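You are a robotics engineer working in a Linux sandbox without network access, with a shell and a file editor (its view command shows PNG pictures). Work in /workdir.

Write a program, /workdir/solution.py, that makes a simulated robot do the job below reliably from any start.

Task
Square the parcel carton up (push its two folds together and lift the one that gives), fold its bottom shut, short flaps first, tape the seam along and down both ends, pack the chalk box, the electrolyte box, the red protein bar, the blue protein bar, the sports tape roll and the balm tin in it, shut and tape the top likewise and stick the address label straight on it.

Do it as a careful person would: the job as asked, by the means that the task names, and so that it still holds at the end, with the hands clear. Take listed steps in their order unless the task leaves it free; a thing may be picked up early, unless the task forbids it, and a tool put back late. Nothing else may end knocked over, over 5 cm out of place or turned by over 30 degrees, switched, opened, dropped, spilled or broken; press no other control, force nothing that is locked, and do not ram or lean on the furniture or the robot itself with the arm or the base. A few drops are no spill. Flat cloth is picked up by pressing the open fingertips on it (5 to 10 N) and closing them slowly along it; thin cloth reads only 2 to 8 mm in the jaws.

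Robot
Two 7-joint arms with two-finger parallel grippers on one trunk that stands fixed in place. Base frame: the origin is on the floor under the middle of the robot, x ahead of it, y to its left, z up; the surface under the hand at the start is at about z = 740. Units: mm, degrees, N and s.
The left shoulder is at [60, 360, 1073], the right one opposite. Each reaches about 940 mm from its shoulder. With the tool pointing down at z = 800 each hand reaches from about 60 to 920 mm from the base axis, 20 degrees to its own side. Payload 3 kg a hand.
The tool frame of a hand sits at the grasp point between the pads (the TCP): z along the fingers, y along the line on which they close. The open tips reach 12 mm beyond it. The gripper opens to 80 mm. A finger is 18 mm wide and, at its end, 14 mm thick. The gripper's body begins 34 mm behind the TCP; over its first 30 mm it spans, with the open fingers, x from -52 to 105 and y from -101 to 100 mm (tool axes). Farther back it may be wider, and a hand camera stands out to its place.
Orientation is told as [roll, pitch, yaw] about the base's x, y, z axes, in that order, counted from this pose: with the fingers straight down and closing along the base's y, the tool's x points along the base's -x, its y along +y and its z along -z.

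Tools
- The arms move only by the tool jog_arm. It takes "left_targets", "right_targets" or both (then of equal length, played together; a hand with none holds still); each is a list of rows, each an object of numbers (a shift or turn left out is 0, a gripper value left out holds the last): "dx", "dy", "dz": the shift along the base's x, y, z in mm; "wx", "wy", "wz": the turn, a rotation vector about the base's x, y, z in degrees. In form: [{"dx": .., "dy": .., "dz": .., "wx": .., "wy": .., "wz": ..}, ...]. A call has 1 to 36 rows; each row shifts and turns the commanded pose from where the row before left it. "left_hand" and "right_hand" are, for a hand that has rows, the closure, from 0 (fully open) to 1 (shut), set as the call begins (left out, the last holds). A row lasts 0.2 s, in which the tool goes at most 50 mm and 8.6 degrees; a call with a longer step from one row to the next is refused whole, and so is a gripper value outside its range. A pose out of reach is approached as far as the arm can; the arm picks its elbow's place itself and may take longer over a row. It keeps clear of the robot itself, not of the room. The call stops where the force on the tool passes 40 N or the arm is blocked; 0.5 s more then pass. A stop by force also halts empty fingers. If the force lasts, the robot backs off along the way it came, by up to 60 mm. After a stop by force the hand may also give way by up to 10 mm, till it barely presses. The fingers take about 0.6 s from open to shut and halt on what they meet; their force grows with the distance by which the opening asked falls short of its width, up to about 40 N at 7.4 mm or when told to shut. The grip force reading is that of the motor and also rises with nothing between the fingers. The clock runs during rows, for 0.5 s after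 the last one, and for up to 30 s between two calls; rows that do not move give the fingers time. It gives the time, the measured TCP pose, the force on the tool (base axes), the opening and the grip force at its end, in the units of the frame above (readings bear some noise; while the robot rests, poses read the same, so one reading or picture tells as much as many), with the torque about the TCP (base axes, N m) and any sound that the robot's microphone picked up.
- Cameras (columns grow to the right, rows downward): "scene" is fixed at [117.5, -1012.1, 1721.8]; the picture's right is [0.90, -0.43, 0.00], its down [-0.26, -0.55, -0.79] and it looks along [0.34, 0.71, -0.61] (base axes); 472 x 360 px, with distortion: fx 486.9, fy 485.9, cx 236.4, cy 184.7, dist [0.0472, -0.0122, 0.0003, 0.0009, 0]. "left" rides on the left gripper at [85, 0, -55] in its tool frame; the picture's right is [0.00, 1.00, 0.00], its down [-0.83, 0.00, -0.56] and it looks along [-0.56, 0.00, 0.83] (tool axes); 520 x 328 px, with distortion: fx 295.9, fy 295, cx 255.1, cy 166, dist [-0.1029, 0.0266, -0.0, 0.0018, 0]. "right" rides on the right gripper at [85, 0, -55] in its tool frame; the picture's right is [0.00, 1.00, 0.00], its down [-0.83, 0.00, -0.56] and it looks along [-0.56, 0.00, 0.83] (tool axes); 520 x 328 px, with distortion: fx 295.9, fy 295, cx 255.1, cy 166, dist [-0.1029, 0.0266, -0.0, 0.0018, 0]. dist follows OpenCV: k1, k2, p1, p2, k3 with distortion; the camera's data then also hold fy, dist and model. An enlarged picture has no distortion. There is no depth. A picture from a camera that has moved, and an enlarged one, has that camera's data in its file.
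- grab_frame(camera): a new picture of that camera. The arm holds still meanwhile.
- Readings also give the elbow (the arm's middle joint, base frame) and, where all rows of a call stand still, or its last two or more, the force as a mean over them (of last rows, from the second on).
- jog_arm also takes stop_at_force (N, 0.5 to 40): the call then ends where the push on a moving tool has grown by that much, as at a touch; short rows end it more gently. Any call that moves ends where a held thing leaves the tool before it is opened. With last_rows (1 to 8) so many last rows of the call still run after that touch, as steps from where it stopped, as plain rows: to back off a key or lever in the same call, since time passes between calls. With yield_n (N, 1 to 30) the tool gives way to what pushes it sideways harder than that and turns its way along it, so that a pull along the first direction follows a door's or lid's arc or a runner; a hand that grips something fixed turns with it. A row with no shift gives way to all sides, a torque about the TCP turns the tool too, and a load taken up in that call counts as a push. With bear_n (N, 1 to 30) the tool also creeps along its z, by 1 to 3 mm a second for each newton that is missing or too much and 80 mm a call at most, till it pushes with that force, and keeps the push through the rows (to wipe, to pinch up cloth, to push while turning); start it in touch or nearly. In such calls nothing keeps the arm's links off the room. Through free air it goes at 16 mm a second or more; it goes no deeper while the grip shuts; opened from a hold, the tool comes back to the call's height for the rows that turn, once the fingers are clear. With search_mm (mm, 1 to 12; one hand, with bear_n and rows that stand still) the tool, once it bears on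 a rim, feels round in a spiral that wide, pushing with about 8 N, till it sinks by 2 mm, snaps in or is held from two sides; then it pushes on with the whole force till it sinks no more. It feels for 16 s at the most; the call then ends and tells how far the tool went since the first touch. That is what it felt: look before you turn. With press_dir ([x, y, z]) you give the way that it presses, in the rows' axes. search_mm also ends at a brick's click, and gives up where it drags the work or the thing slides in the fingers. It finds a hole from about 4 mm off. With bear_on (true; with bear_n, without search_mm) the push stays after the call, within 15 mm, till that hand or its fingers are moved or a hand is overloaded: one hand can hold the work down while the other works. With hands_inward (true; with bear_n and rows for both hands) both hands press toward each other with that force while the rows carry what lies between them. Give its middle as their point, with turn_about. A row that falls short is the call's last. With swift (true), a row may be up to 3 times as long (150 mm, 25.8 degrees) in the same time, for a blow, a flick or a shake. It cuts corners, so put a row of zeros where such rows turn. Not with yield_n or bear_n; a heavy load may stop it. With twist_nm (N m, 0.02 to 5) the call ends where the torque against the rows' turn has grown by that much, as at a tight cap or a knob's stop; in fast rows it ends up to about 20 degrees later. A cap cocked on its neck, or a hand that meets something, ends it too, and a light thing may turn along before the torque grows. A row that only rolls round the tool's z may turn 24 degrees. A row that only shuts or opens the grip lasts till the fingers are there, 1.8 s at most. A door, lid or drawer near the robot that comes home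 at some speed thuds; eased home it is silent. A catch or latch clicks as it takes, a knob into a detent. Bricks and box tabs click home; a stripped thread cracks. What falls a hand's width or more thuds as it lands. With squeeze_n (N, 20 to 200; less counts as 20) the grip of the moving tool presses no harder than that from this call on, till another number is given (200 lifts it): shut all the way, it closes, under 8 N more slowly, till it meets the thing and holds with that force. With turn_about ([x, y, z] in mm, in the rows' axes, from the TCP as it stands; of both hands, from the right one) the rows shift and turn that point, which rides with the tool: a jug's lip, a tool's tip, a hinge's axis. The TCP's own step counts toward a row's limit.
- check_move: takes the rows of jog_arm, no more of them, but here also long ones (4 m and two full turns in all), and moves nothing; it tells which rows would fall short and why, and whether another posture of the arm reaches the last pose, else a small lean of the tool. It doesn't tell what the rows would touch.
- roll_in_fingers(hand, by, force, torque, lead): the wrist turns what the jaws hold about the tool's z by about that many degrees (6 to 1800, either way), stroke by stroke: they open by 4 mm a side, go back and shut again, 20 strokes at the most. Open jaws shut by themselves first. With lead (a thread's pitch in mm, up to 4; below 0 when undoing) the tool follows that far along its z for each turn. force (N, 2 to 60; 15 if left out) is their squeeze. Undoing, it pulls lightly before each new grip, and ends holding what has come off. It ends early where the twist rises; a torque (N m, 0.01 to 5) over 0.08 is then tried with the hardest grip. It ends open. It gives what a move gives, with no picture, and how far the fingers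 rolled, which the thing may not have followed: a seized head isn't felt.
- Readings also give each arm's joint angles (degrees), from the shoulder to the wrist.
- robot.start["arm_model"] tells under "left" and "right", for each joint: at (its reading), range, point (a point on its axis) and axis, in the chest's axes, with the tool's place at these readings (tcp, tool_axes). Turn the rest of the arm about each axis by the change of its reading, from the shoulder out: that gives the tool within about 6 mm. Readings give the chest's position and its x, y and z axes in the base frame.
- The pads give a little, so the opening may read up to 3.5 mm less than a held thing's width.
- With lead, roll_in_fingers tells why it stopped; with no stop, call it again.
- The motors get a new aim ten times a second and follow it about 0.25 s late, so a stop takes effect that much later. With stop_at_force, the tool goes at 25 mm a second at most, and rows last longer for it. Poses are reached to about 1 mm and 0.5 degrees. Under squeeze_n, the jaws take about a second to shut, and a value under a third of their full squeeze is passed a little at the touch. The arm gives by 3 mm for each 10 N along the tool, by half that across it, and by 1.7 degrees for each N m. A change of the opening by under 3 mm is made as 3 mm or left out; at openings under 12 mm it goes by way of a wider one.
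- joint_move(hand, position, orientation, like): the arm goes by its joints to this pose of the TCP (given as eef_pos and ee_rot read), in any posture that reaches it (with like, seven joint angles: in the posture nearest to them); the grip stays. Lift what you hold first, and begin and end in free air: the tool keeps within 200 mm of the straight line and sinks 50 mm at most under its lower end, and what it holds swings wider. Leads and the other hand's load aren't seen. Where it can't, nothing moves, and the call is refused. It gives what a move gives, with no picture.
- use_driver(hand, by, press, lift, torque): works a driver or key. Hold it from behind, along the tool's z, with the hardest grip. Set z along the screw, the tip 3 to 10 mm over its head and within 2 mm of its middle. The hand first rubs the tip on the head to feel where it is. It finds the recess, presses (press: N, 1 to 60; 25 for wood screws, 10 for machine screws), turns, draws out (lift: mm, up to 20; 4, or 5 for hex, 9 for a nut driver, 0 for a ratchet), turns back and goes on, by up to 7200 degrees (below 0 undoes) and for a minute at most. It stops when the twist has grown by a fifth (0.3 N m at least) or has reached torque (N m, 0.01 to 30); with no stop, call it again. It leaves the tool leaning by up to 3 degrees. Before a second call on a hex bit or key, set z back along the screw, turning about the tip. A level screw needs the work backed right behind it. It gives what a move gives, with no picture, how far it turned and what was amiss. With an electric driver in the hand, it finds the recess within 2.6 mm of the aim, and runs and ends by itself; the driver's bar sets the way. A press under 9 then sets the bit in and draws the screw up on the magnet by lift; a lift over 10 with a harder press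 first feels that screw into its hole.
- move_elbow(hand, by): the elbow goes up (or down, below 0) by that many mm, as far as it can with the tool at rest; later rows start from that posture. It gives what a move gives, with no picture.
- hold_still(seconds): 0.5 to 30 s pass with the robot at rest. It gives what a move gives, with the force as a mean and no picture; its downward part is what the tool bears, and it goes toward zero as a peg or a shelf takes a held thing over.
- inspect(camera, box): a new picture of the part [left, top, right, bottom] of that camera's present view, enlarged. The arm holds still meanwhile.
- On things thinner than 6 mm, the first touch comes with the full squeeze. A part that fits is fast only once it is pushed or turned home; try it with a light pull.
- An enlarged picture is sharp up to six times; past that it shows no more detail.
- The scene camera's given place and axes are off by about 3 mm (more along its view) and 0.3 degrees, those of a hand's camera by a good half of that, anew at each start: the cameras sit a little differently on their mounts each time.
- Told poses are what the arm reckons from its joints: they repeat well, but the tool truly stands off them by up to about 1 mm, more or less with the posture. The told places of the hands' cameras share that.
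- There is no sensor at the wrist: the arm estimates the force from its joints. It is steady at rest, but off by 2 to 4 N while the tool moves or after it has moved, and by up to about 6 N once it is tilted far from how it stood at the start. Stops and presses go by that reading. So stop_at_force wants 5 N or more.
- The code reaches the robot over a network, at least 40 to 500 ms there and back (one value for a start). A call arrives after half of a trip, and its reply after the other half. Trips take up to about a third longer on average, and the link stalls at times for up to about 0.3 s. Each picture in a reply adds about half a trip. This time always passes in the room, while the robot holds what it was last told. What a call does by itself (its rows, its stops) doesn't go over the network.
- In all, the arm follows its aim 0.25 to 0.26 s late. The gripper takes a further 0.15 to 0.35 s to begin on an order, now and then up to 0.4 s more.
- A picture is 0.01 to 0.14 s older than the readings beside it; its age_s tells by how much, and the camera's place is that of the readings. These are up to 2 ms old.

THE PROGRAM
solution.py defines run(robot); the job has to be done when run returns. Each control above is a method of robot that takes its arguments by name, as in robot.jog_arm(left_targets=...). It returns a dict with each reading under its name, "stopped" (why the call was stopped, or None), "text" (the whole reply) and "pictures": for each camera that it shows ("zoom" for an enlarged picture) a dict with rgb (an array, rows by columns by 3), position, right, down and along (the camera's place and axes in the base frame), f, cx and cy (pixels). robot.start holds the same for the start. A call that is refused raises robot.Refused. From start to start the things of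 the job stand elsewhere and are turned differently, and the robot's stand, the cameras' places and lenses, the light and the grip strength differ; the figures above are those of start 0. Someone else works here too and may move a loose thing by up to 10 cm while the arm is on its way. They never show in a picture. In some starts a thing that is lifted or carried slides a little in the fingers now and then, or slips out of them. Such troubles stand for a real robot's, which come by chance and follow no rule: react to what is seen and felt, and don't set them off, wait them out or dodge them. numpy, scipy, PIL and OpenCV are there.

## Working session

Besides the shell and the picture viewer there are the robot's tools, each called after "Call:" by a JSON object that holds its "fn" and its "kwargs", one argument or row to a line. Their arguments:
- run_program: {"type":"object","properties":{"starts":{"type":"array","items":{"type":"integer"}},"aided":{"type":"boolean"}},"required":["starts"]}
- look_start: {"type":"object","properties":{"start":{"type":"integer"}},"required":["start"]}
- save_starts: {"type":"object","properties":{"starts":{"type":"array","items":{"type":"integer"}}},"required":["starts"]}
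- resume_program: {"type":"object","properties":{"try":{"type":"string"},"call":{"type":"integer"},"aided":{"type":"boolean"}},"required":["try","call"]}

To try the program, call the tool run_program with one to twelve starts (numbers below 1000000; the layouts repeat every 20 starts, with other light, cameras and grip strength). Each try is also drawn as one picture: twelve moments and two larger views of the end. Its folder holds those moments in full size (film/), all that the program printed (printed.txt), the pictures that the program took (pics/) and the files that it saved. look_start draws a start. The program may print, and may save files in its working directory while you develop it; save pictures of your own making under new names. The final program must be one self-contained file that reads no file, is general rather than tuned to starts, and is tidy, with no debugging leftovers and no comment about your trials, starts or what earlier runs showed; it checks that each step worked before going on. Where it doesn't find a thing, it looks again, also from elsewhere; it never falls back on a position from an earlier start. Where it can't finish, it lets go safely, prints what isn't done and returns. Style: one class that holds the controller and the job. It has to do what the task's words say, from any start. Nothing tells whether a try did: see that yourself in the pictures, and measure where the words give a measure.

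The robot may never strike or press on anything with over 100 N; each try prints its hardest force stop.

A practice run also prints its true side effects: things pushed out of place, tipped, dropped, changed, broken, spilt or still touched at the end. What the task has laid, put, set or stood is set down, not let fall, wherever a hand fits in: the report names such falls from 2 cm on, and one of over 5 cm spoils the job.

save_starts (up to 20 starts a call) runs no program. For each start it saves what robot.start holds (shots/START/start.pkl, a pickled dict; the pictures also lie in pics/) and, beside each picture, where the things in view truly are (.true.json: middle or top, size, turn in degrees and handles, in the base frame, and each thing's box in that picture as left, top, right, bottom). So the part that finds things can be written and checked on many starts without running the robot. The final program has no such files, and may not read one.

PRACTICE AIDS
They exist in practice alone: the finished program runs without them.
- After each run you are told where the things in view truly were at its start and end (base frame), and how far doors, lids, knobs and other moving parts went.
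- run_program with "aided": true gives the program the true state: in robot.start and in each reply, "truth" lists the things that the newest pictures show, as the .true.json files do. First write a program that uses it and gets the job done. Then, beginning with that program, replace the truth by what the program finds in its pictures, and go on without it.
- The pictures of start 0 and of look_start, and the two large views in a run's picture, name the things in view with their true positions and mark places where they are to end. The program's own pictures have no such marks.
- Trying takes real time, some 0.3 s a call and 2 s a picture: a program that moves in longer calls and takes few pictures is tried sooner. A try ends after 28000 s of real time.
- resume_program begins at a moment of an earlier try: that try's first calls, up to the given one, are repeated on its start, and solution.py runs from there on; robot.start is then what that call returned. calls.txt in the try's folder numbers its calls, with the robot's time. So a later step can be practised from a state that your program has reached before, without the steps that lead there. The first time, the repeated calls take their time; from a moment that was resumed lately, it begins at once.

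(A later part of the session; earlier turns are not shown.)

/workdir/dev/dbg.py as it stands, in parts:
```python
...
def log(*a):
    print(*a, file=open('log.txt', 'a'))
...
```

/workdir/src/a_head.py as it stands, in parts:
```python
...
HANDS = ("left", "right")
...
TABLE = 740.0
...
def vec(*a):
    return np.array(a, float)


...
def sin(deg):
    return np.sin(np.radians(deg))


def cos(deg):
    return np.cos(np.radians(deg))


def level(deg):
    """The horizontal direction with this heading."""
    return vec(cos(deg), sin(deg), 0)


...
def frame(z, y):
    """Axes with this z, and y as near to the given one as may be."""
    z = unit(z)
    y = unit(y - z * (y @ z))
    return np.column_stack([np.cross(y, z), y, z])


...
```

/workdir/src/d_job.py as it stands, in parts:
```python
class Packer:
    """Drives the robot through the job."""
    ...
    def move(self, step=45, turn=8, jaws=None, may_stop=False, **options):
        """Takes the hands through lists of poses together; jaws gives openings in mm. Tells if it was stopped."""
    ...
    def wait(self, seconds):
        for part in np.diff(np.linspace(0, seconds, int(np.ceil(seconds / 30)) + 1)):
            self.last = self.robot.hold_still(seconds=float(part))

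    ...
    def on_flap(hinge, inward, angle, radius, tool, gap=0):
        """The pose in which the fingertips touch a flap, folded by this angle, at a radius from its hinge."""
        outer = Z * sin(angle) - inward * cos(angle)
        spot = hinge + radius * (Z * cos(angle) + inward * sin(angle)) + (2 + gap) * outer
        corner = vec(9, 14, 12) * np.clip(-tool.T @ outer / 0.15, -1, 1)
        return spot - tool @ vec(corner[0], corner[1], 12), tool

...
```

```bash
cd /workdir && cat src/a_head.py src/b_arm.py src/d_job.py
```

```text
"""Erects, packs, tapes and labels a parcel carton with two arms."""
import cv2
import numpy as np
from scipy.optimize import least_squares
from scipy.spatial.transform import Rotation

HANDS = ("left", "right")
X, Y, Z = np.eye(3)
DOWN = np.diag([-1.0, 1.0, -1.0])   # tool axes at roll = pitch = yaw = 0
TABLE = 740.0


class Trouble(Exception):
    """A step did not work."""


def vec(*a):
    return np.array(a, float)


def unit(v):
    return np.asarray(v, float) / np.linalg.norm(v)


def sin(deg):
    return np.sin(np.radians(deg))


def cos(deg):
    return np.cos(np.radians(deg))


def level(deg):
    """The horizontal direction with this heading."""
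    return vec(cos(deg), sin(deg), 0)


def heading(v):
    return float(np.degrees(np.arctan2(v[1], v[0])))


def wrap(deg, period=360):
    return (deg + period / 2) % period - period / 2


def rot(axis, deg):
    return Rotation.from_rotvec(unit(axis) * deg, degrees=True).as_matrix()


def frame(z, y):
    """Axes with this z, and y as near to the given one as may be."""
    z = unit(z)
    y = unit(y - z * (y @ z))
    return np.column_stack([np.cross(y, z), y, z])


def lean(toward, deg, camera_behind=True):
    """Fingers down, tips leaning toward a direction, jaws closing level; the camera ahead or behind."""
    y = np.cross(Z, toward)
    return frame(toward * sin(deg) - Z * cos(deg), y if camera_behind else -y)


def between(a, b, step, turn):
    """How many steps lead from pose a to pose b."""
    angle = np.degrees(Rotation.from_matrix(b[1] @ a[1].T).magnitude())
    return max(1, int(np.ceil(np.linalg.norm(b[0] - a[0]) / step)), int(np.ceil(angle / turn)))


def blend(a, b, n):
    """n poses that lead evenly from a to b."""
    turn = Rotation.from_matrix(b[1] @ a[1].T).as_rotvec()
    return [(a[0] + (b[0] - a[0]) * k, Rotation.from_rotvec(turn * k).as_matrix() @ a[1])
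            for k in np.arange(1, n + 1) / n]


def shifted(pose, by):
    return pose[0] + by, pose[1]


class Arm:
    """Kinematics of one arm, for many postures at once; used to choose grasps and postures."""

    def __init__(self, model, chest):
        self.at = np.radians(model["at"])
        self.low, self.high = np.radians(model["range"]).T
        self.points = np.array(model["point"]) + chest
        self.axes = np.array([unit(a) for a in model["axis"]])
        self.tcp = np.array(model["tcp"]) + chest
        self.tool = Rotation.from_matrix(np.array(model["tool_axes"]).T).as_matrix()

    def forward(self, q):
        R, shift = np.tile(np.eye(3), (len(q), 1, 1)), np.zeros((len(q), 3))
        points, axes = [], []
        for k in range(7):
            points.append(R @ self.points[k] + shift)
            axes.append(R @ self.axes[k])
            turn = Rotation.from_rotvec(np.outer(q[:, k] - self.at[k], self.axes[k])).as_matrix()
            shift = shift + np.einsum("nij,nj->ni", R, self.points[k] - turn @ self.points[k])
            R = R @ turn
        return R @ self.tcp + shift, R @ self.tool, np.stack(points, 1), np.stack(axes, 1)

    def outline(self, q):
        """Points about 55 mm under the arm's skin, from the base to the hand."""
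        tcp, R, points, axes = self.forward(q)
        back, across = R[:, :, 2], R[:, :, 1]
        knots = [points[:, 0] - 300 * Z, points[:, 0], points[:, 3], points[:, 4] + 40 * axes[:, 5], tcp - 240 * back,
                 tcp - 70 * back, tcp - 70 * back + 55 * across, tcp - 70 * back - 55 * across]
        return np.stack([a + (b - a) * k for a, b in zip(knots, knots[1:]) for k in (0.25, 0.5, 0.75, 1)], 1)

    def solve(self, pose, q, rounds, other):
        """Postures near q for the pose, and the room they leave to the joint limits and to both arms."""
        for k in range(rounds + 1):
            tcp, R, points, axes = self.forward(q)
            miss = np.hstack([(pose[0] - tcp) / 300,
                              Rotation.from_matrix(pose[1] @ R.transpose(0, 2, 1)).as_rotvec()])
            if k == rounds:
                break
            J = np.concatenate([np.cross(axes, tcp[:, None] - points) / 300, axes], 2).transpose(0, 2, 1)
            inverse = J.transpose(0, 2, 1) @ np.linalg.inv(J @ J.transpose(0, 2, 1) + 1e-3 * np.eye(6))
            dq = (inverse @ miss[..., None])[..., 0]
            if k < rounds - 3:
                away = np.exp((self.low - q) / 0.3) - np.exp((q - self.high) / 0.3)
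                dq += 0.1 * ((np.eye(7) - inverse @ J) @ away[..., None])[..., 0]
            dq *= np.minimum(1, 0.4 / np.maximum(1e-9, abs(dq).max(1)))[:, None]
            q = np.clip(q + dq, self.low, self.high)
        room = np.degrees(np.minimum(q - self.low, self.high - q)).min(1)
        room -= np.maximum(0, 300 * np.linalg.norm(miss, axis=1) - 2)
        own = self.outline(q)
        apart = np.linalg.norm(own[:, 8:, None] - other, axis=3).min((1, 2))
        folded = np.linalg.norm(own[:, 11:, None] - own[:, None, :4], axis=3).min((1, 2))
        elbow_up = points[:, 3, 2] - points[:, 0, 2]
        return q, np.min([room, (apart - 120) / 2, (folded - 120) / 2, elbow_up / 2], axis=0)

    def plan(self, path, near, other):
        """The room that the best posture leaves along a path, and that posture at its first pose."""
        seeds = np.random.default_rng(0).uniform(0.6 * self.low, 0.6 * self.high, (24, 7))
        seeds[:, :3] = seeds[:, :3] * 0.6 + vec(0, 0.5, 0)
        first, room = self.solve(path[0], np.vstack([near, seeds]), 30, other)
        q = first
        for a, b in zip(path, path[1:]):
            for pose in blend(a, b, between(a, b, 80, 20)):
                q, now = self.solve(pose, q, 6, other)
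                room = np.minimum(room, now)
        best = np.argmax(np.minimum(room, 35) - 2 * abs(first - near)[:, :5].sum(1) - 20 * (first[:, 1] < -0.8))
        return room[best], np.degrees(first[best])


class Packer:
    """Drives the robot through the job."""

    def __init__(self, robot):
        self.robot = robot
        self.last = robot.start
        chest = np.array(self.last["chest position"], float)
        self.arms = {h: Arm(self.last["arm_model"][h], chest) for h in HANDS}
        self.aim = {h: self.pose(h) for h in HANDS}

    # ---- moving ----

    def pose(self, hand):
        turn = Rotation.from_euler("xyz", self.last[hand + "_ee_rot"], degrees=True)
        return np.array(self.last[hand + "_eef_pos"], float), turn.as_matrix() @ DOWN

    def force(self, hand):
        return np.array(self.last[hand + "_wrist_force"], float)

    def opening(self, hand):
        return float(self.last[hand + "_opening"])

    def joints(self, hand):
        return np.radians(self.last[hand + "_joint angles"])

    def move(self, step=45, turn=8, jaws=None, may_stop=False, **options):
        """Takes the hands through lists of poses together; jaws gives openings in mm. Tells if it was stopped."""
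        ways = {h: options.pop(h) for h in HANDS if h in options}
        ways = {h: way if isinstance(way, list) else [way] for h, way in ways.items()}
        paths = {h: [self.aim[h]] for h in ways}
        for k in range(max(map(len, ways.values()))):
            goals = {h: way[min(k, len(way) - 1)] for h, way in ways.items()}
            n = max(between(paths[h][-1], goals[h], step, turn) for h in ways)
            for h in ways:
                paths[h] += blend(paths[h][-1], goals[h], n)
        for h, opening in (jaws or {}).items():
            options[h + "_hand"] = float(np.clip(1 - opening / 80, 0, 1))
        for k in range(0, len(next(iter(paths.values()))) - 1, 36):
            for h, path in paths.items():
                options[h + "_targets"] = [self.row(a, b) for a, b in zip(path[k:k + 36], path[k + 1:k + 37])]
            self.last = self.robot.jog_arm(**options)
            short = [line for line in self.last["text"].splitlines() if "out of reach" in line or "would meet" in line]
            why = self.last["stopped"] or "".join(short)
            if why:
                self.aim.update({h: self.pose(h) for h in ways})
                if may_stop:
                    return why
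                raise Trouble(why)
        self.aim.update({h: path[-1] for h, path in paths.items()})
        return None

    @staticmethod
    def row(a, b):
        turn = Rotation.from_matrix(b[1] @ a[1].T).as_rotvec(degrees=True)
        return dict(zip(("dx", "dy", "dz", "wx", "wy", "wz"), map(float, np.r_[b[0] - a[0], turn])))

    def nudge(self, hand, by, **options):
        return self.move(**{hand: shifted(self.aim[hand], by)}, **options)

    def set_jaws(self, hand, opening, **options):
        """Opens or shuts the jaws, waits for them and gives their opening."""
        self.move(**{hand: [self.aim[hand]] * 4}, jaws={hand: opening}, **options)
        return self.opening(hand)

    def wait(self, seconds):
        for part in np.diff(np.linspace(0, seconds, int(np.ceil(seconds / 30)) + 1)):
            self.last = self.robot.hold_still(seconds=float(part))

    def plan(self, hand, path):
        other = HANDS[hand == "left"]
        return self.arms[hand].plan(path, self.joints(hand), self.arms[other].outline(self.joints(other)[None])[0])

    def swing(self, hand, path, like=None):
        """Goes through free air to the first pose of a path, in a posture that suits the whole path."""
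        if like is None:
            like = self.plan(hand, path)[1]
        for share in (0, 0.5, 0.5):
            if share:
                self.move(**{hand: blend(self.aim[hand], path[0], 2)[0]}, may_stop=True)
            try:
                self.last = self.robot.joint_move(
                    hand=hand, position=path[0][0].tolist(), like=[float(a) for a in like],
                    orientation=Rotation.from_matrix(path[0][1] @ DOWN).as_euler("xyz", degrees=True).tolist())
            except self.robot.Refused:
                self.trace("refused")
                continue
            self.aim[hand] = self.pose(hand)
            if self.last["stopped"]:
                raise Trouble(self.last["stopped"])
            break
        self.move(**{hand: path[0]})

    def park(self, hand):
        side = 1 if hand == "left" else -1
        self.swing(hand, [(vec(430, 500 * side, 1130), DOWN)], like=[-20, -5, 0, 125, 0, 55, -20])

    # ---- erecting the carton ----

    def square(self, fold, e, offset):
        """Pushes the folds together, lifts the right one and bends the tube past square so that it stays open.

        fold is the middle of the left fold, e points to the right one, which is met offset mm from its middle.
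        """
        n = np.cross(Z, e)

        def slide(angle):
            return 180 * (1 - cos(angle))

        def left(angle, press):
            tilt, clear = np.interp(angle, [42, 60, 75], [0, 12, 29]), np.interp(angle, [12, 30], [1.2, 4])
            under = max(0, clear + 18 * sin(tilt) - 5) * cos(angle) / sin(angle)
            along = slide(angle) + under - 12 * sin(tilt) - 9 * cos(tilt) + press
            return fold + e * along + n * offset / 3 + Z * (clear + 12 * cos(tilt) + 9 * sin(tilt)), lean(e, tilt)

        def right(angle, press):
            edge = fold + e * (slide(angle) + 240 + 170 * cos(angle)) + n * offset + Z * (170 * sin(angle) + 1.5)
            return edge + e * (9 - press) + Z * 8, lean(-e, 0)

        beside = left(2, -7), right(2, -7)
        inside = shifted(beside[0], e * 22 + Z * 13), shifted(beside[1], -e * 22 + Z * 17)
        self.move(left=shifted(inside[0], Z * 170), right=shifted(inside[1], Z * 170), jaws=dict(left=64, right=6))
        self.move(left=shifted(inside[0], Z * 20), right=shifted(inside[1], Z * 20))
        self.move(left=[inside[0], shifted(inside[0], -e * 22), beside[0]],
                  right=[inside[1], shifted(inside[1], e * 22), beside[1]], step=4)
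        self.move(left=left(2, 12), right=right(2, 12), step=3)
        angles = np.r_[3, 4, 5, 6, 8, 10, 12, np.linspace(15, 75, 20)]
        presses = np.interp(angles, [6, 12, 25, 45], [12, 5, 2.5, 1.5])
        self.move(left=[left(*x) for x in zip(angles, presses)], right=[right(*x) for x in zip(angles, presses)])
        self.trace("th75")
        low, high = self.aim["left"], self.aim["right"]
        touch = vec(-9, 0, 8)
        for rises, seconds in (np.linspace(0, 55, 15), 27), (np.linspace(55, 0, 15), 0):
            tilts = [lean(-e, max(0, rise - 10)) for rise in rises]
            self.move(left=[shifted(low, 240 * (e * (1 - cos(rise)) + Z * sin(rise))) for rise in rises],
                      right=[(high[0] + (high[1] - R) @ touch, R) for R in tilts])
            self.wait(seconds)
        self.trace("back")
        self.move(left=shifted(low, -e * 20 + Z * 8), right=shifted(high, e * 55), step=5)
        self.move(left=[shifted(low, -e * 30 + Z * 70), (low[0] - e * 70 + Z * 300, lean(e, 0))],
                  right=[shifted(high, e * 60 + Z * 40), shifted(high, e * 70 + Z * 170)])
        return fold + e * slide(75)

    def stand_up(self, middle, e, slant, half, goal, seam):
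        """Pinches a short flap of the lying carton and turns it up, so that the carton stands at goal.

        middle is the centre of the walls, e runs along them to the right, slant is the short walls' slope and
        half how far the carton reaches beyond its middle, away from the robot.
        """
        n, up = np.cross(Z, e), e * cos(slant) + Z * sin(slant)
        z = n * cos(18) - up * sin(18)
        tool = frame(z, np.cross(z, up))
        swivel = wrap(seam - heading(-e))

        def path(wall):
            grip = middle + e * 121.5 * wall - n * 112
            poses = [(grip - z * 75 + Z * 170, tool), (grip - z * 75, tool), (grip, tool)]
            for k in np.linspace(0, 1, 13):
                Q = rot(Z, swivel * k * k) @ rot(-e, 90 * k)
                height = 5 + half * sin(90 * k) + (middle[2] - TABLE) * cos(90 * k)
                centre = (middle + (goal - middle) * k) * vec(1, 1, 0) + Z * (TABLE + height)
                poses.append((centre + Q @ (grip - middle), Q @ tool))
            return poses

        ways = [(h, path(wall)) for h, wall in (("left", 1), ("left", -1), ("right", -1))]
        hand, way = max(ways, key=lambda w: self.plan(w[0], w[1])[0])
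        self.trace(hand)
        self.set_jaws(hand, 60)
        self.swing(hand, way)
        self.move(**{hand: way[1]})
        self.move(**{hand: way[2]}, step=20)
        self.set_jaws(hand, 0)
        self.trace("pinched")
        self.move(**{hand: way[3:]}, step=20, turn=5)
        self.trace("turned")
        self.nudge(hand, -Z * 5, step=3)
        self.set_jaws(hand, 40)
        self.nudge(hand, Z * 110, step=25)
        self.park(hand)
        self.trace("stands")

    # ---- folding ----

    @staticmethod
    def on_flap(hinge, inward, angle, radius, tool, gap=0):
        """The pose in which the fingertips touch a flap, folded by this angle, at a radius from its hinge."""
        outer = Z * sin(angle) - inward * cos(angle)
        spot = hinge + radius * (Z * cos(angle) + inward * sin(angle)) + (2 + gap) * outer
        corner = vec(9, 14, 12) * np.clip(-tool.T @ outer / 0.15, -1, 1)
        return spot - tool @ vec(corner[0], corner[1], 12), tool

    def fold_short(self, centre, s, top, seconds):
        """Bends both short flaps in at once, well past level, and holds them there till they keep their set."""
        far = np.cross(s, Z)
        inward = dict(left=-s, right=s)

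        def pose(hand, angle, gap=0):
            z = inward[hand] * sin(42) - Z * cos(42)
            hinge = centre - inward[hand] * 121.5 + far * 22 + Z * (top - 6)
            radius = np.interp(angle, [0, 70, 135], [70, 58, 42])
            return self.on_flap(hinge, inward[hand], angle, radius, frame(z, np.cross(z, -far)), gap)

        angles = np.linspace(0, 125, 22)
        for h in HANDS:
            self.set_jaws(h, 0)
            self.swing(h, [shifted(pose(h, 0, 70), Z * 100)] + [pose(h, a) for a in angles[::7]])
        self.move(**{h: [pose(h, 0, 70), pose(h, 0, 20)] for h in HANDS})
        self.move(**{h: [pose(h, a) for a in angles] for h in HANDS}, step=15)
        self.trace("short")
        self.wait(seconds)
        self.move(**{h: shifted(self.aim[h], Z * 170 - inward[h] * 80) for h in HANDS}, step=25)
        self.trace("shortoff")

    def fold_long(self, centre, s, top, seconds):
        """Presses both long flaps down at once and holds them there till they keep their set."""
        far = np.cross(s, Z)
        inward = dict(left=-far, right=far)

        def pose(hand, angle, gap=0):
            hinge = centre - inward[hand] * 87 + Z * (top - 2)
            radius = np.interp(angle, [0, 90], [68, 50])
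            return self.on_flap(hinge, inward[hand], angle, radius, lean(inward[hand], 27), gap)

        angles = np.linspace(0, 92, 20)
        for h in HANDS:
            self.set_jaws(h, 80)
            self.swing(h, [shifted(pose(h, 0, 50), Z * 110)] + [pose(h, a) for a in angles[::6]])
        self.move(**{h: [pose(h, 0, 50), pose(h, 0, 15)] for h in HANDS})
        for part in angles[:4], angles[4:10], angles[10:16], angles[16:]:
            self.move(**{h: [pose(h, a) for a in part] for h in HANDS}, step=15)
            self.trace("long")
        self.wait(seconds)
        self.move(**{h: shifted(self.aim[h], Z * 170 - inward[h] * 80) for h in HANDS}, step=25)
        self.trace("longoff")
```

```bash
cd /workdir && cat dev/dbg.py dev/e1.py dev/mk.sh dev/last.sh; cat dev/base.py
```

```text
import json, time
from PIL import Image
def log(*a):
    print(*a, file=open('log.txt', 'a'))
def _keep(self, pic, name):
    Image.fromarray(pic['rgb']).save(f'{name}.png')
    json.dump({k: (v.tolist() if isinstance(v, np.ndarray) else v) for k, v in pic.items() if k != 'rgb'}, open(f'{name}.json', 'w'))
def _state(self, cam='scene', name=None):
    rep = self.robot.grab_frame(camera=cam)
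    if name: _keep(self, rep['pictures'][cam], name)
    self.T = {t['name']: t for t in rep.get('truth', [])}
    return self.T
def _trace(self, tag, cam='scene'):
    self.k = getattr(self, 'k', 0) + 1
    snd = [l for l in self.last['text'].split('\n') if 'heard' in l]
    T = _state(self, cam, f't{self.k:02d}_{tag}')
    c = T.get('parcel carton', {})
    ang = {''.join(w[0] for w in n.split()[2:]) if not n.startswith('parcel carton b') else 'k' + ''.join(w[0] for w in n.split()[3:]): t['now'] for n, t in T.items() if 'now' in t}
    f = lambda h: str(np.round(self.force(h)).astype(int).tolist()).replace(' ', '') + ' o%.0f' % self.opening(h) + ' m%.0f' % np.degrees(np.minimum(self.joints(h) - self.arms[h].low, self.arms[h].high - self.joints(h))).min()
    log(tag, 't%.0f' % self.last['clock'], [int(x) for x in c.get('centre', [])], c.get('yaw'), c.get('tilt'), ' '.join(f'{k}={v:.0f}' for k, v in sorted(ang.items()) if abs(v) > 0.5), 'L', f('left'), 'R', f('right'), *snd)
Packer.trace = _trace; Packer.state = _state; Packer.keep = _keep
_init = Packer.__init__
def _init2(self, robot):
    if 'arm_model' not in robot.start: robot.start['arm_model'] = ARM_MODEL
    _init(self, robot)
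Packer.__init__ = _init2
def truth0(robot):
    return {t['name']: t for t in robot.start['truth']}
ARM_MODEL = {'left': {'at': [1.29, -12.35, 0.11, 143.59, -0.06, 48.71, 1.34], 'range': [[-164.0, 164.0], [-99.0, 99.0], [-164.0, 164.0], [6.0, 174.0], [-164.0, 164.0], [-33.0, 179.0], [-209.0, 119.0]], 'point': [[60.0, 360.0, 0.0], [60.0, 360.0, 0.0], [-7.6, 361.5, 308.7], [73.0, 359.5, 326.3], [416.0, 351.3, 135.3], [416.0, 351.3, 135.3], [504.1, 349.2, 28.3]], 'axis': [[0.0, 0.0, -1.0], [0.0225, 0.9997, 0.0], [0.2139, -0.0048, -0.9768], [0.0244, 0.9997, 0.0004], [-0.7518, 0.0181, 0.6592], [0.0251, 0.9997, 0.0012], [-0.0009, -0.0012, 1.0]], 'slides': [False, False, False, False, False, False, False], 'tcp': [504.2, 349.3, -71.7], 'tool_axes': [[-1.0, 0.0018, -0.0009], [0.0018, 1.0, 0.0012], [0.0009, 0.0012, -1.0]]}, 'right': {'at': [30.84, -3.15, 4.28, 127.99, 0.32, 55.28, 34.98], 'range': [[-164.0, 164.0], [-99.0, 99.0], [-164.0, 164.0], [6.0, 174.0], [-164.0, 164.0], [-33.0, 179.0], [-209.0, 119.0]], 'point': [[60.0, -360.0, 0.0], [60.0, -360.0, 0.0], [45.1, -368.9, 315.5], [112.5, -321.5, 320.0], [409.2, -113.6, 168.3], [409.2, -113.6, 168.3], [481.1, -63.4, 61.1]], 'axis': [[0.0, 0.0, 1.0], [-0.5126, 0.8586, 0.0], [-0.0471, -0.0281, 0.9985], [-0.5752, 0.818, -0.0041], [0.6726, 0.4701, -0.5715], [-0.5726, 0.8198, 0.0005], [-0.0023, -0.001, -1.0]], 'slides': [False, False, False, False, False, False, False], 'tcp': [480.9, -63.5, -38.9], 'tool_axes': [[-1.0, 0.0008, 0.0023], [0.0008, 1.0, -0.001], [-0.0023, -0.001, -1.0]]}}

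def true_pose(b, s):
    """centre and seam direction of the standing carton from the truth"""
    T = dict(b.state()); 
    for cam in HANDS:
        if sum('pivot' in t and 'flap' in n for n, t in T.items()) < 2: T.update(b.state(cam))
    cs = []; ss = []
    for n, t in T.items():
        if 'flap' in n and 'pivot' in t:
            ax = unit(vec(*t['axis'][:2], 0)); long = n.split()[2] in ('front', 'back'); nr = np.cross(ax, Z)
            cs.append([vec(*t['pivot'][:2], TABLE) + k * nr * (87 if long else 121.5) for k in (1, -1)])
            if long: ss.append(ax * np.sign(ax @ s))
    ref = T['parcel carton inside']['top'] if 'parcel carton inside' in T else np.mean([c[0] + c[1] for c in cs], 0) / 2
    c = np.mean([min(c, key=lambda p: np.linalg.norm((p - ref)[:2])) for c in cs], 0)
    s = unit(np.mean(ss, 0)) if ss else s
    log('   pose', c.round(), round(heading(s), 1), len(cs))
    return c, s
def run(robot):
    b=Packer(robot); c=truth0(robot)['parcel carton']; e=level(c['yaw']); n=np.cross(Z,e); f=vec(*c['centre'][:2],TABLE)+85*e
    try:
        A=b.square(f-205*e,e,-30)+e*12; b.trace('squared')
        b.park('left'); b.park('right')
        th=86; mid=A+120*e+85*(e*cos(th)+Z*sin(th))+Z*2
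        b.stand_up(mid,e,th,136,vec(np.clip(f[0],450,590),np.clip(f[1]+10,-100,20),TABLE),127)
        c,s=true_pose(b,level(127))
        b.fold_short(c,s,189,25)
        b.park('left'); b.park('right')
        c,s=true_pose(b,s)
        b.fold_long(c,s,189,60)
        b.park('left'); b.park('right')
        c,s=true_pose(b,s)
    except Trouble as t: log('TROUBLE',t); b.trace('x')
#!/bin/bash
cd /workdir; cat src/[a-y]_*.py dev/dbg.py ${1:-dev/e1.py} > solution.py; python3 -c "import ast;ast.parse(open('solution.py').read())"
#!/bin/bash
ls -d /workdir/runs/*/ | sort -V | tail -1
import numpy as np, cv2, json, os, time
from scipy.spatial.transform import Rotation as Rot
from PIL import Image
R0=np.diag([-1.,1.,-1.])
def rot(axis,deg):
    a=np.array({'x':[1,0,0],'y':[0,1,0],'z':[0,0,1]}[axis] if isinstance(axis,str) else axis,float)
    return Rot.from_rotvec(a/np.linalg.norm(a)*np.radians(deg)).as_matrix()
def rpy(r,p,y): return Rot.from_euler('xyz',[r,p,y],degrees=True).as_matrix()@R0
def to_rpy(R): return Rot.from_matrix(R@R0.T).as_euler('xyz',degrees=True)
def V(*a): return np.array(a,float)
def unit(v):
    v=np.array(v,float); return v/np.linalg.norm(v)
def frame(z,y):
    z=unit(z); y=np.array(y,float); y=unit(y-z*(y@z)); return np.column_stack([np.cross(y,z),y,z])
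CAM_P=V(85,0,-55); CAM_A=unit([-0.56,0,0.83])
def log(*a):
    print(*a,file=open('log.txt','a'))
class B:
    cut=400
    def __init__(s,robot):
        s.r=robot; s.last=robot.start; s.n=0; s.cmd={h:(s.pos(h),s.ori(h)) for h in ('left','right')}
    def pos(s,h): return np.array(s.last[h+'_eef_pos'],float)
    def ori(s,h): return rpy(*s.last[h+'_ee_rot'])
    def force(s,h): return np.array(s.last[h+'_wrist_force'],float)
    def rows(s,p,R,path):
        out=[]
        for q,Q in path:
            d=q-p; w=Rot.from_matrix(Q@R.T).as_rotvec(degrees=True)
            out.append(dict(dx=float(d[0]),dy=float(d[1]),dz=float(d[2]),wx=float(w[0]),wy=float(w[1]),wz=float(w[2])))
            p,R=q,Q
        return out
    def go(s,step=45,turn=8,grip=None,show=False,load=False,**kw):
        """left=[(p,R),...], right=[(p,R),...]"""
        ways={h:kw.pop(h) for h in ('left','right') if h in kw}
        ways={h:(w if isinstance(w,list) else [w]) for h,w in ways.items()}
        cur={h:s.cmd[h] if load else (s.pos(h),s.ori(h)) for h in ways}
        start=dict(cur); paths={h:[] for h in ways}
        for k in range(max(len(w) for w in ways.values())):
            n=1; seg={}
            for h,w in ways.items():
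                p,R=cur[h]; q,Q=w[min(k,len(w)-1)]
                q=p if q is None else np.array(q,float); Q=R if Q is None else Q
                rv=Rot.from_matrix(Q@R.T).as_rotvec()
                n=max(n,int(np.ceil(np.linalg.norm(q-p)/step)),int(np.ceil(np.degrees(np.linalg.norm(rv))/turn)))
                seg[h]=(p,R,q,rv); cur[h]=(q,Q)
            for h,(p,R,q,rv) in seg.items():
                paths[h]+=[(p+(q-p)*i/n,Rot.from_rotvec(rv*i/n).as_matrix()@R) for i in range(1,n+1)]
        rows={h:s.rows(*start[h],paths[h]) for h in ways}
        N=len(next(iter(rows.values())))
        for i in range(0,N,36):
            a={h+'_targets':rows[h][i:i+36] for h in ways}
            for h,g in (grip or {}).items(): a[h+'_hand']=g
            s.last=s.r.jog_arm(**a,**kw)
            for ln in s.last['text'].split('\n'):
                if 'out of reach' in ln: log('REACH',ln[:s.cut]); s.last['stopped']=s.last['stopped'] or 'reach'
            if s.last['stopped']:
                log('STOPPED',s.last['stopped'][:s.cut]); break
        for h in ways: s.cmd[h]=(s.pos(h),s.ori(h)) if s.last['stopped'] else cur[h]
        if show: s.say()
        return s.last
    def say(s,tag=''):
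        L=s.last
        log(tag,'t',L['clock'],*[f"| {h[0]} p{L[h+'_eef_pos']} r{L[h+'_ee_rot']} F{L[h+'_wrist_force']} o{L[h+'_opening']}" for h in ('left','right')])
    def grip(s,h,g,n=4,**kw):
        s.last=s.r.jog_arm(**{h+'_targets':[{}]*n,h+'_hand':g},**kw); return s.last
    def snap(s,cam,name,box=None):
        rep=s.r.grab_frame(camera=cam) if box is None else s.r.inspect(camera=cam,box=box)
        pic=rep['pictures'][cam if box is None else 'zoom']
        Image.fromarray(pic['rgb']).save(f'{name}.png')
        json.dump({k:(v.tolist() if isinstance(v,np.ndarray) else v) for k,v in pic.items() if k!='rgb'},open(f'{name}.json','w'))
        s.truth=rep.get('truth')
        return pic
    def aim(s,h,target,along,dist,right=(0,1,0)):
        """tool pose so that the hand camera looks along `along` at target"""
        C=frame(along,right); Ct=frame(CAM_A,[0,1,0]); R=C@Ct.T
        return np.array(target)-unit(along)*dist-R@CAM_P,R
    def rel(s,h,d,n=2,**kw):
        d=np.array(d)/n
        s.last=s.r.jog_arm(**{h+'_targets':[dict(dx=d[0],dy=d[1],dz=d[2])]*n},**kw)
        s.cmd[h]=(s.cmd[h][0]+d*n,s.cmd[h][1])
        if s.last['stopped']: log('STOPPED',s.last['stopped'][:s.cut])
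        return s.last['stopped']
    def state(s,tag='',cam='scene',save=None):
        rep=s.r.grab_frame(camera=cam)
        if save: Image.fromarray(rep['pictures'][cam]['rgb']).save(save+'.png')
        s.T={t['name']:t for t in rep.get('truth',[])}
        if tag is None: return s.T
        c=s.T.get('parcel carton',{})
        ang={''.join(w[0] for w in n.split()[2:]) if not n.startswith('parcel carton b') else 'k'+''.join(w[0] for w in n.split()[3:]):t['now'] for n,t in s.T.items() if 'now' in t}
        f=lambda h: np.round(s.force(h),0).astype(int).tolist()
        tag=tag;log(tag,'c',c.get('centre'),c.get('yaw'),c.get('tilt'),' '.join(f'{k}={v:.1f}' for k,v in sorted(ang.items()) if abs(v)>0.25),'FL',f('left'),'FR',f('right'))
        return s.T
Z=V(0,0,1)
def lean(toward,deg,cam_out=True):
    """fingers down, leaning so that the tips point `toward` by deg; y_tool horizontal; camera on the far (cam_out) or near side"""
    t=unit(toward); z=-Z*np.cos(np.radians(deg))+t*np.sin(np.radians(deg))
    y=np.cross(Z,t)
    return frame(z,y if cam_out else -y)
def gun_tool(flip=False,tilt=0.0,u=-45.0):
    """rotation gun->tool (columns: tool axes in gun frame) and the roller's centre in the tool frame"""
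    G=rot('y',-tilt)@rpy(0,0,180 if flip else 0)
    return G,G.T@(V(141.5,-50.5,0)-V(u,-17.5,0))
def gun_pose(roller,s,alpha,GT):
    """tool pose for roller centre, travel direction s, lean alpha"""
    a=np.radians(alpha); u=-Z*np.cos(a)+s*np.sin(a); v=-s*np.cos(a)-Z*np.sin(a)
    R=np.column_stack([u,v,np.cross(u,v)])@GT[0]
    return roller-R@GT[1],R
def hz(deg): return V(np.cos(np.radians(deg)),np.sin(np.radians(deg)),0)
def square(b,A,e,k=0.6):
    def L(th,pre):
        lam=np.interp(th,[15,75],[0,48]); t=np.radians(th); l=np.radians(lam)
        sh=k*170*(1-np.cos(t)); z0=np.interp(th,[12,30],[1.2,4]); zc=z0+18*np.sin(l)
        s=sh+max(0,zc-5)/np.tan(t)-(12*np.sin(l)+9*np.cos(l))+pre
        return A+e*s+Z*(z0+12*np.cos(l)+9*np.sin(l)),lean(e,lam,False)
    def Rr(th,pre):
        t=np.radians(th); sh=k*170*(1-np.cos(t)); R=lean(-e,0,False)
        C=A+e*(sh+240+170*np.cos(t))+Z*(170*np.sin(t)+1.5)
        return C-R[:,0]*(9-pre)-R[:,2]*6,R
    pre=lambda th: np.interp(th,[2,6,12,25,45],[12,12,5,2.5,1.5])
    l0,r0=L(2,-6),Rr(2,-6)
    b.go(left=(l0[0]+Z*150,l0[1]),right=(r0[0]+Z*150,r0[1]),grip={'left':0.3,'right':0.6})
    b.go(left=(l0[0]+Z*15,l0[1]),right=(r0[0]+Z*15,r0[1]))
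    b.go(left=l0,right=r0,step=3)
    b.go(left=L(2,12),right=Rr(2,12),step=3,load=True)
    xs=np.r_[3,4,5,6,8,10,12,np.linspace(15,75,20)]
    b.go(right=[Rr(x,pre(x)) for x in xs],left=[L(x,pre(x)) for x in xs],load=True); b.state('th75')
    pl,Rl=b.cmd['left']; pr,Rg=b.cmd['right']
    tip=pr+Rg@V(9,0,6)
    def dia(tau):
        t=np.radians(tau); R=lean(-e,max(0,tau-20),False)
        return (pl+240*(e*(1-np.cos(t))+Z*np.sin(t)),Rl),(tip-R@V(9,0,6),R)
    for t0,t1 in ((0,56),(56,0)):
        w=[dia(x) for x in np.linspace(t0,t1,15)[1:]]
        b.go(left=[x[0] for x in w],right=[x[1] for x in w],load=True); b.state(f'tau{t1}')
    b.go(left=(pl-e*30,Rl),right=(pr+e*55,Rg),load=True,step=5); b.state('off')
def stand_up(b,A,e,th,goal,yaw):
    w=e*np.cos(np.radians(th))+Z*np.sin(np.radians(th))
    cl=A+w*126+Z*2; cr=A+w*130+e*240+Z*2; mid=A+w*85+e*120+Z*2
    Rl,Rg=lean(e,80,False),lean(-e,80,False)
    tl=lambda d:(cl-e*(d+3.5)-Rl@V(9,0,12),Rl)
    tr=lambda d:(cr+e*(d+3.5)-Rg@V(9,0,12),Rg)
    pl,_=b.cmd['left']; pr,_=b.cmd['right']
    b.go(left=[(pl-e*10+Z*70,None),(tl(40)[0]+Z*30,Rl),tl(15)],right=[(pr+e*20+Z*10,None),(tr(45)[0]+Z*60,Rg),tr(20)],grip={'left':0.4,'right':0.4},step=25)
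    b.state('beside',save='u0'); b.say()
    b.go(left=tl(-3),right=tr(-3),step=3); b.state('pressed',save='u1')
    P={h:b.cmd[h] for h in ('left','right')}
    def at(c,ang,yw):
        Q=rot('z',yw)@rot(-e,ang); return {h:(c+Q@(p-mid),Q@R) for h,(p,R) in P.items()}
    def run(ws,**kw): b.go(left=[x['left'] for x in ws],right=[x['right'] for x in ws],load=True,**kw)
    dy=yaw-np.degrees(np.arctan2(e[1],e[0]))
    run([at(mid+Z*40,0,0)],step=10); b.state('lifted',save='u2')
    top=V(goal[0],goal[1],740+175)
    run([at(mid+(top-mid)*f*V(1,1,0)+Z*np.interp(f,[0,.3],[40,top[2]-mid[2]]),90*f,dy*f) for f in np.linspace(0,1,19)[1:]]); b.state('turned',save='u3'); b.say()
    log(b.last['left_joint angles'],b.last['right_joint angles'])
    run([at(V(goal[0],goal[1],740+136),90,dy)],step=5); b.state('down',save='u4')
    e2=hz(yaw)
    b.go(left=(b.cmd['left'][0]-e2*30,None),right=(b.cmd['right'][0]+e2*30,None),load=True,step=5); b.state('stands',save='u5')
def hinge(T,name):
    t=T['parcel carton '+name]; return V(*t['pivot']),V(*t['axis'])
def fold_short(b,h,P,inw,side,amax=135,off=28):
    """P: middle of the hinge, inw: inward direction, side: direction away from the camera"""
    R=frame(-Z,np.cross(Z,side))
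    def at(a,out=0):
        r=np.interp(a,[0,70,135],[65,60,42]); t=np.radians(a)
        p=P+r*(Z*np.cos(t)+inw*np.sin(t))+(2+out)*(Z*np.sin(t)-inw*np.cos(t))
        return p-inw*14*np.clip((90-a)/10,-1,1)+Z*12+side*off,R
    b.go(**{h:[(at(0,20)[0]+Z*60,R),at(0,20)]},grip={h:1.0})
    for a0,a1 in ((0,45),(45,90),(90,amax)):
        b.go(**{h:[at(a) for a in np.linspace(a0,a1,6)]},step=10); b.state(f'a{a1}')
    b.go(**{h:(at(amax)[0]+Z*150,R)},step=20); b.state('up')
def shorts(b,T,end='bottom',amax=135):
    P=[hinge(T,f'{s} {end} flap')[0] for s in('left','right')]; P.sort(key=lambda p:-p[1]); P=dict(zip(('left','right'),P))
    e=unit(P['right']-P['left']); I={'left':e,'right':-e}; n=np.cross(Z,e)
    RR={}
    for h in P:
        z=I[h]*np.sin(np.radians(42))-Z*np.cos(np.radians(42)); RR[h]=frame(z,np.cross(z,-n))
    def at(h,a,out=0):
        r=np.interp(a,[0,70,135],[70,58,42]); t=np.radians(a); R=RR[h]; inw=I[h]
        p=P[h]+r*(Z*np.cos(t)+inw*np.sin(t))+(2+out)*(Z*np.sin(t)-inw*np.cos(t))
        yy=R[:,1]*np.sign(R[:,1]@Z)
        return p+yy*14*np.clip((a-45)/10,-1,1)-R[:,2]*12-R[:,0]*22,R
    b.go(**{h:[(b.pos(h)-I[h]*30+Z*70,lean(I[h],70,False)),(at(h,0,60)[0],RR[h]),at(h,0,25)] for h in P},grip={h:1.0 for h in P})
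    a0=0
    for a1 in (45,90,110,125,amax):
        b.go(**{h:[at(h,a) for a in np.linspace(a0,a1,6)[1:]] for h in P},step=15,load=True); b.state(f'a{a1}',save=f'f{a1}'); a0=a1
        if b.last['stopped']: break
    b.go(**{h:(b.cmd[h][0]+Z*130-I[h]*70,None) for h in P},step=25); return b.state('off',save='g0')
def longs(b,T,end='bottom',lams={'left':8,'right':38}):
    P=[hinge(T,f'{s} {end} flap')[0] for s in('front','back')]; P.sort(key=lambda p:-p[0]); P=dict(zip(('left','right'),P))
    ax=hinge(T,f'front {end} flap')[1]; n=unit(np.cross(ax,Z)); n*=np.sign(n[0]); I={'left':-n,'right':n}
    def at(h,a,out=0):
        r=np.interp(a,[0,90],[70,60]); t=np.radians(a); inw=I[h]; lam=lams[h]; R=lean(inw,lam,True)
        p=P[h]+r*(Z*np.cos(t)+inw*np.sin(t))+(2+out)*(Z*np.sin(t)-inw*np.cos(t))
        return p+R[:,0]*9*np.clip((90-lam-a)/10,-1,1)-R[:,2]*12,R
    b.go(left=[(b.pos('left')+V(0,80,80),R0),(V(650,230,1130),rpy(0,0,-90)),(at('left',0,25)[0]+Z*70,at('left',0)[1])],right=[(b.pos('right')+V(0,-80,80),R0),(V(480,-230,1130),R0),(at('right',0,25)[0]+Z*70,at('right',0)[1])],grip={h:0.0 for h in P})
    b.go(**{h:at(h,0,15) for h in P}); b.state('ready',save='l0'); log(b.last['left_joint angles'],b.last['right_joint angles'])
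    a0=0
    for a1 in (10,20,30,45,60,75,85,92):
        b.go(**{h:[at(h,a) for a in np.linspace(a0,a1,4)[1:]] for h in P},step=15,load=True); b.state(f'b{a1}',save=f'l{a1}'); a0=a1
        if b.last['stopped']: break
    return I
def tip_on(p,nrm,R,half=(9,14)):
    """TCP pose whose closed fingertip corner rests on the plane (p,nrm)"""
    k=-R.T@nrm; c=V(half[0]*np.clip(k[0]/.15,-1,1),half[1]*np.clip(k[1]/.15,-1,1),12)
    return p-R@c,R
def push_long(P,inw,R,a,out=0,r1=60):
    r=np.interp(a,[0,90],[68,r1]); t=np.radians(a); nrm=Z*np.sin(t)-inw*np.cos(t)
    return tip_on(P+r*(Z*np.cos(t)+inw*np.sin(t))+(2+out)*nrm,nrm,R)
def longs2(b,T,end='bottom',psi=24):
    P=[hinge(T,f'{s} {end} flap')[0] for s in('front','back')]; P.sort(key=lambda p:p[0])
    ax=hinge(T,f'front {end} flap')[1]; n=unit(np.cross(ax,Z)); n*=np.sign(n[0]); c=(P[0]+P[1])/2; m=np.cross(Z,n)
    Rh=lean(-n,psi,False); hold=lambda h:(c+Z*(h-2+14.6),Rh)
    Rp=lean(m,70,False)
    def pin(k,a,out=0):
        Q=rot(m,a*(1-2*k)); return P[k]-m*(98+out)+Q@Z*68,Q@Rp
    b.go(left=[(b.pos('left')+V(0,20,60),R0),hold(130)],right=[(b.pos('right')+V(0,-60,30),None),(pin(0,0,110)[0]+Z*30,Rp),pin(0,0,50)],grip={'left':0.0,'right':0.6})
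    b.go(right=pin(0,0),step=20); b.grip('right',1.0)
    b.go(left=hold(40)); b.go(left=hold(-3),step=8)
    def arc(k,a0,a1):
        b.go(right=[pin(k,a) for a in np.linspace(a0,a1,8)[1:]],step=15,load=True); b.state(f'b{a1}',save=f'l{k}{a1}')
        if b.last['stopped']: raise SystemExit
    arc(0,0,40)
    Rl=lean(-m,25,True); top=c+m*85+Z*(2+14.7)
    b.go(left=[(hold(60)[0]+m*10+n*15,Rh),(hold(130)[0]+n*20+m*60,Rh),(top+Z*130,Rl)]); b.state('left off')
    arc(0,40,68); arc(0,68,38)
    b.grip('right',0.6); b.go(right=(pin(0,38,55)[0],None),step=15); b.state('right off')
    b.go(right=pin(1,0,50)); b.go(right=pin(1,0),step=20); b.grip('right',1.0)
    arc(1,0,68); arc(1,68,48)
    b.go(left=(top+Z*75-n*5,Rl)); b.go(left=(top+Z*42,Rl),step=8,load=True); b.state('down',save='l8')
    b.grip('right',0.7); b.go(right=(pin(1,48,55)[0],None),step=15); b.state('right off')
    b.go(left=(top,Rl),step=6,load=True,grip={'left':0.2}); b.state('shut'); b.say()
    b.go(left=(top-Z*6,Rl),step=3,load=True); b.state('shut',save='l9'); b.say()
    b.go(right=[(b.pos('right')+V(0,-60,100),Rp),(V(550,-330,1050),R0)]); b.state('end')
def get_gun(b,u=-45):
    for q in (V(600,-340,1080),V(560,-400,1100),V(680,-300,1100),V(500,-300,1150)):
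        b.go(right=(q,R0)); g=b.state(None,cam='right').get('red tape gun') or b.state(None).get('red tape gun')
        if g: break
    log(g)
    Q=rot('z',g['yaw']); p=V(*g['centre'])+Q@V(u,-17.5,0); R=Q@R0
    b.go(right=[(p+Z*120,R),(p+Z*30,R)],grip={'right':0.3}); b.go(right=(p,R),step=10); b.grip('right',1.0,n=6)
    b.go(right=(p+Z*40,R),step=5); b.go(right=(p+Z*200,R),step=15); b.say('gun')
    n=unit([1,0,-1])
    b.go(right=[(V(500,-340,1080),R0),(V(540,-320,1110),rot(n,-60)@R0),(V(560,-260,1130),rot(n,-120)@R0),(V(590,-250,1130),rot(n,-180)@R0)],step=30,turn=6)
    log(b.last['right_joint angles'])
```

```bash
cd /workdir && cat runs/048_start6/calls.txt | tail -60; cat runs/048_start6/log.txt; ls runs/048_start6
```

```text
1 3.0 s jog_arm
2 4.5 s jog_arm
3 8.3 s jog_arm
4 10.4 s jog_arm
5 16.4 s jog_arm
6 16.6 s grab_frame
7 20.4 s jog_arm
8 48.1 s hold_still
9 51.7 s jog_arm
10 51.9 s grab_frame
11 54.9 s jog_arm
12 57.2 s jog_arm
13 57.4 s grab_frame
14 62.2 s joint_move
15 63.0 s jog_arm
16 65.3 s joint_move
17 66.1 s jog_arm
18 66.5 s grab_frame
19 68.9 s jog_arm
20 72.3 s joint_move
21 73.9 s jog_arm
22 75.6 s jog_arm
23 77.0 s jog_arm
24 79.1 s jog_arm
25 79.2 s grab_frame
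26 85.1 s jog_arm
27 85.2 s grab_frame
28 86.5 s jog_arm
29 88.4 s jog_arm
30 90.0 s jog_arm
31 94.1 s joint_move
32 95.0 s jog_arm
33 95.1 s grab_frame
34 95.4 s grab_frame
35 97.8 s jog_arm
36 102.6 s joint_move
37 103.4 s jog_arm
38 105.3 s jog_arm
39 107.6 s joint_move
40 108.4 s jog_arm
41 110.1 s jog_arm
42 115.3 s jog_arm
43 115.5 s grab_frame
44 141.3 s hold_still
45 143.6 s jog_arm
46 143.8 s grab_frame
47 148.3 s joint_move
48 149.1 s jog_arm
49 151.1 s joint_move
50 152.0 s jog_arm
51 152.2 s grab_frame
52 152.4 s grab_frame
53 152.8 s grab_frame
54 154.9 s jog_arm
th75 t16 [438, -72, 747] -91.0 2 kw=100 lw=80 rw=80 L [-2,1,-1] o64 m24 R [1,-3,0] o7 m13
back t52 [437, -79, 742] -89.0 0 kw=95 lw=85 rw=85 L [-1,0,1] o64 m24 R [2,-2,0] o7 m13
squared t57 [437, -79, 742] -89.0 0 kw=95 lw=85 rw=85 L [-1,-1,-1] o64 m29 R [1,-2,-1] o7 m23
right t66 [437, -79, 742] -89.0 0 rw=85 L [-1,0,-1] o64 m35 R [2,0,0] o7 m35
pinched t79 [436, -80, 742] -89.0 0 kw=94 lw=86 L [-1,0,-1] o64 m35 R [1,1,0] o3 m32
turned t85 [382, -52, 880] -51.0 90 kw=96 lbf=-2 lw=84 L [-1,1,-1] o64 m35 R [-1,-1,1] o3 m52
stands t95 [382, -53, 876] -50.0 90  L [-1,1,-2] o64 m35 R [2,-2,1] o40 m35
   pose [454.  -5. 740.] 127.0 2
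short t115 [385, -61, 876] -51.0 90 kbf=-1 kw=91 lbf=120 lw=89 rbf=119 rw=89 L [5,-9,7] o0 m20 R [-2,5,5] o0 m55
shortoff t144 [383, -60, 876] -51.0 90 fbf=-1 kbf=-1 kw=92 lbf=73 lw=88 rbf=72 rw=88 L [0,0,-1] o0 m6 R [2,0,1] o0 m69
   pose nan 127.0 0
calls.txt
film
film.png
log.txt
pics
printed.txt
solution.py
t01_th75.json
t01_th75.png
t02_back.json
t02_back.png
t03_squared.json
t03_squared.png
t04_right.json
t04_right.png
t05_pinched.json
t05_pinched.png
t06_turned.json
t06_turned.png
t07_stands.json
t07_stands.png
t08_short.json
t08_short.png
t09_shortoff.json
t09_shortoff.png
```

View /workdir/start0/pics/000_scene.png

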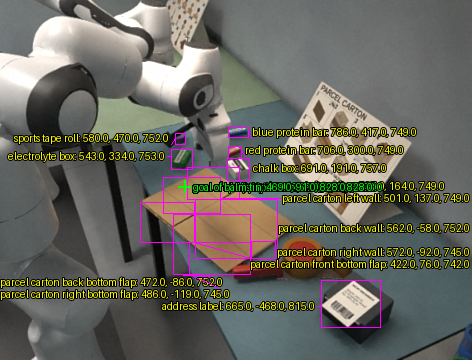

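```bash
cd /workdir && cat > dev/e1.py <<'EOF'
def run(robot):
    b=Packer(robot); centre=vec(454,-5,TABLE); s=level(127); top=189
    far = np.cross(s, Z); inward = dict(left=-s, right=s)
    def pose(hand, angle, gap=0):
        lam=np.interp(angle,[60,120],[42,32])
        z = inward[hand] * sin(lam) - Z * cos(lam)
        hinge = centre - inward[hand] * 121.5 + far * 22 + Z * (top - 6)
        radius = np.interp(angle, [0, 70, 135], [70, 58, 44])
        return b.on_flap(hinge, inward[hand], angle, radius, frame(z, np.cross(z, -far)), gap)
    try:
        b.move(**{h: [pose(h, a) for a in np.linspace(0,120,20)] for h in HANDS}, step=15); b.trace('120')
        for k,(amax,sec) in enumerate([(140,1),(140,30),(140,30),(140,30),(140,60)]):
            b.move(**{h: [pose(h, a) for a in np.linspace(120,amax,5)] for h in HANDS}, step=15); b.trace('max')
            b.wait(sec); b.trace('held%d'%sec)
            b.move(**{h: [pose(h, a) for a in np.linspace(amax,60,10)] for h in HANDS}, step=15); b.trace('rest')
            b.move(**{h: [pose(h, a) for a in np.linspace(60,120,8)] for h in HANDS}, step=15)
    except Trouble as t: log('TROUBLE',t); b.trace('x')
EOF
dev/mk.sh
```

```text
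(no output)
```

Call:
{"fn": "resume_program", "kwargs": {
  "try": "048_start6",
  "call": 41,
  "aided": true
}}

```text
start 6: the program ran to its end; ended at 308 s after 38 calls; force stops 0; side effects: starter left bottom is still touched; starter right bottom is still touched; picture: runs/049_start6/film.png
truly, at the start (base frame, mm): parcel carton middle [438.0, 65.0, 742.0], turned -90.0 degrees; chalk box middle [661.0, 186.0, 757.0], turned 110.0 degrees; parcel carton inside top [393.0, 65.0, 828.0], turned -90.0 degrees; electrolyte box middle [588.0, 417.0, 753.0], turned 66.0 degrees; red protein bar middle [304.0, 367.0, 749.0], turned 71.0 degrees; blue protein bar middle [439.0, 227.0, 749.0], turned 19.0 degrees; sports tape roll middle [598.0, 275.0, 752.0], turned 23.0 degrees; balm tin middle [440.0, 392.0, 751.0], turned -114.0 degrees; address label middle [513.0, -465.0, 815.0], turned -90.0 degrees; parcel carton left wall middle [438.0, 100.0, 749.0], turned to 2.0 degrees (shut 90.0, open 0.0); parcel carton back wall middle [438.0, -105.0, 752.0], turned to 178.0 degrees (shut 90.0, open 0.0); parcel carton left bottom flap middle [348.0, 100.0, 749.0], turned to 0.0 degrees (shut 90.0, open 0.0); parcel carton back bottom flap middle [344.0, -105.0, 752.0], turned to 0.0 degrees (shut 90.0, open 0.0); parcel carton left top flap middle [528.0, 100.0, 749.0], turned to 0.0 degrees (shut 90.0, open 0.0); parcel carton right wall middle [438.0, -140.0, 745.0], turned to 2.0 degrees (shut 90.0, open 0.0); parcel carton right bottom flap middle [348.0, -140.0, 745.0], turned to -0.0 degrees (shut 90.0, open 0.0)
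truly, at the end (base frame, mm): parcel carton middle [380.0, -61.0, 876.0], turned -51.0 degrees; chalk box middle [661.0, 186.0, 757.0], turned 110.0 degrees; parcel carton inside top [447.0, -7.0, 921.0], turned -51.0 degrees; electrolyte box middle [588.0, 417.0, 753.0], turned 66.0 degrees; red protein bar middle [304.0, 367.0, 749.0], turned 71.0 degrees; blue protein bar middle [439.0, 227.0, 749.0], turned 19.0 degrees; sports tape roll middle [598.0, 275.0, 752.0], turned 23.0 degrees; balm tin middle [440.0, 392.0, 751.0], turned -114.0 degrees; address label middle [513.0, -465.0, 815.0], turned -90.0 degrees; parcel carton right bottom flap middle [504.0, -73.0, 902.0], turned to 119.0 degrees (shut 90.0, open 0.0); parcel carton left bottom flap middle [395.0, 55.0, 902.0], turned to 120.1 degrees (shut 90.0, open 0.0); parcel carton right wall middle [526.0, -103.0, 876.0], turned to 87.7 degrees (shut 90.0, open 0.0); parcel carton left wall middle [372.0, 85.0, 876.0], turned to 87.7 degrees (shut 90.0, open 0.0); parcel carton back wall middle [519.0, 43.0, 876.0], turned to 92.3 degrees (shut 90.0, open 0.0); parcel carton back bottom flap middle [519.0, 44.0, 970.0], turned to -1.3 degrees (shut 90.0, open 0.0); parcel carton right top flap middle [526.0, -103.0, 787.0], turned to -0.0 degrees (shut 90.0, open 0.0)
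truly, parts that move: parcel carton left wall turns from 90 (shut) to 0 (open) degrees: 2 at the start, 2 to 132.7 on the way, 87.7 at the end; parcel carton back wall turns from 90 (shut) to 0 (open) degrees: 178 at the start, 47.3 to 178 on the way, 92.3 at the end; parcel carton left bottom flap turns from 90 (shut) to 0 (open) degrees: 0 at the start, -1.5 to 147.1 on the way, 120.1 at the end; parcel carton back bottom flap turns from 90 (shut) to 0 (open) degrees: 0 at the start, -1.4 to 0.1 on the way, -1.3 at the end; parcel carton left top flap turns from 90 (shut) to 0 (open) degrees: 0 at the start, 0 to 0 on the way, 0 at the end; parcel carton right wall turns from 90 (shut) to 0 (open) degrees: 2 at the start, 2 to 132.7 on the way, 87.7 at the end; parcel carton right bottom flap turns from 90 (shut) to 0 (open) degrees: -0 at the start, -0 to 142.7 on the way, 119 at the end; parcel carton front bottom flap turns from 90 (shut) to 0 (open) degrees: 0.4 at the start, -5.5 to 0.4 on the way, -1.5 at the end
```

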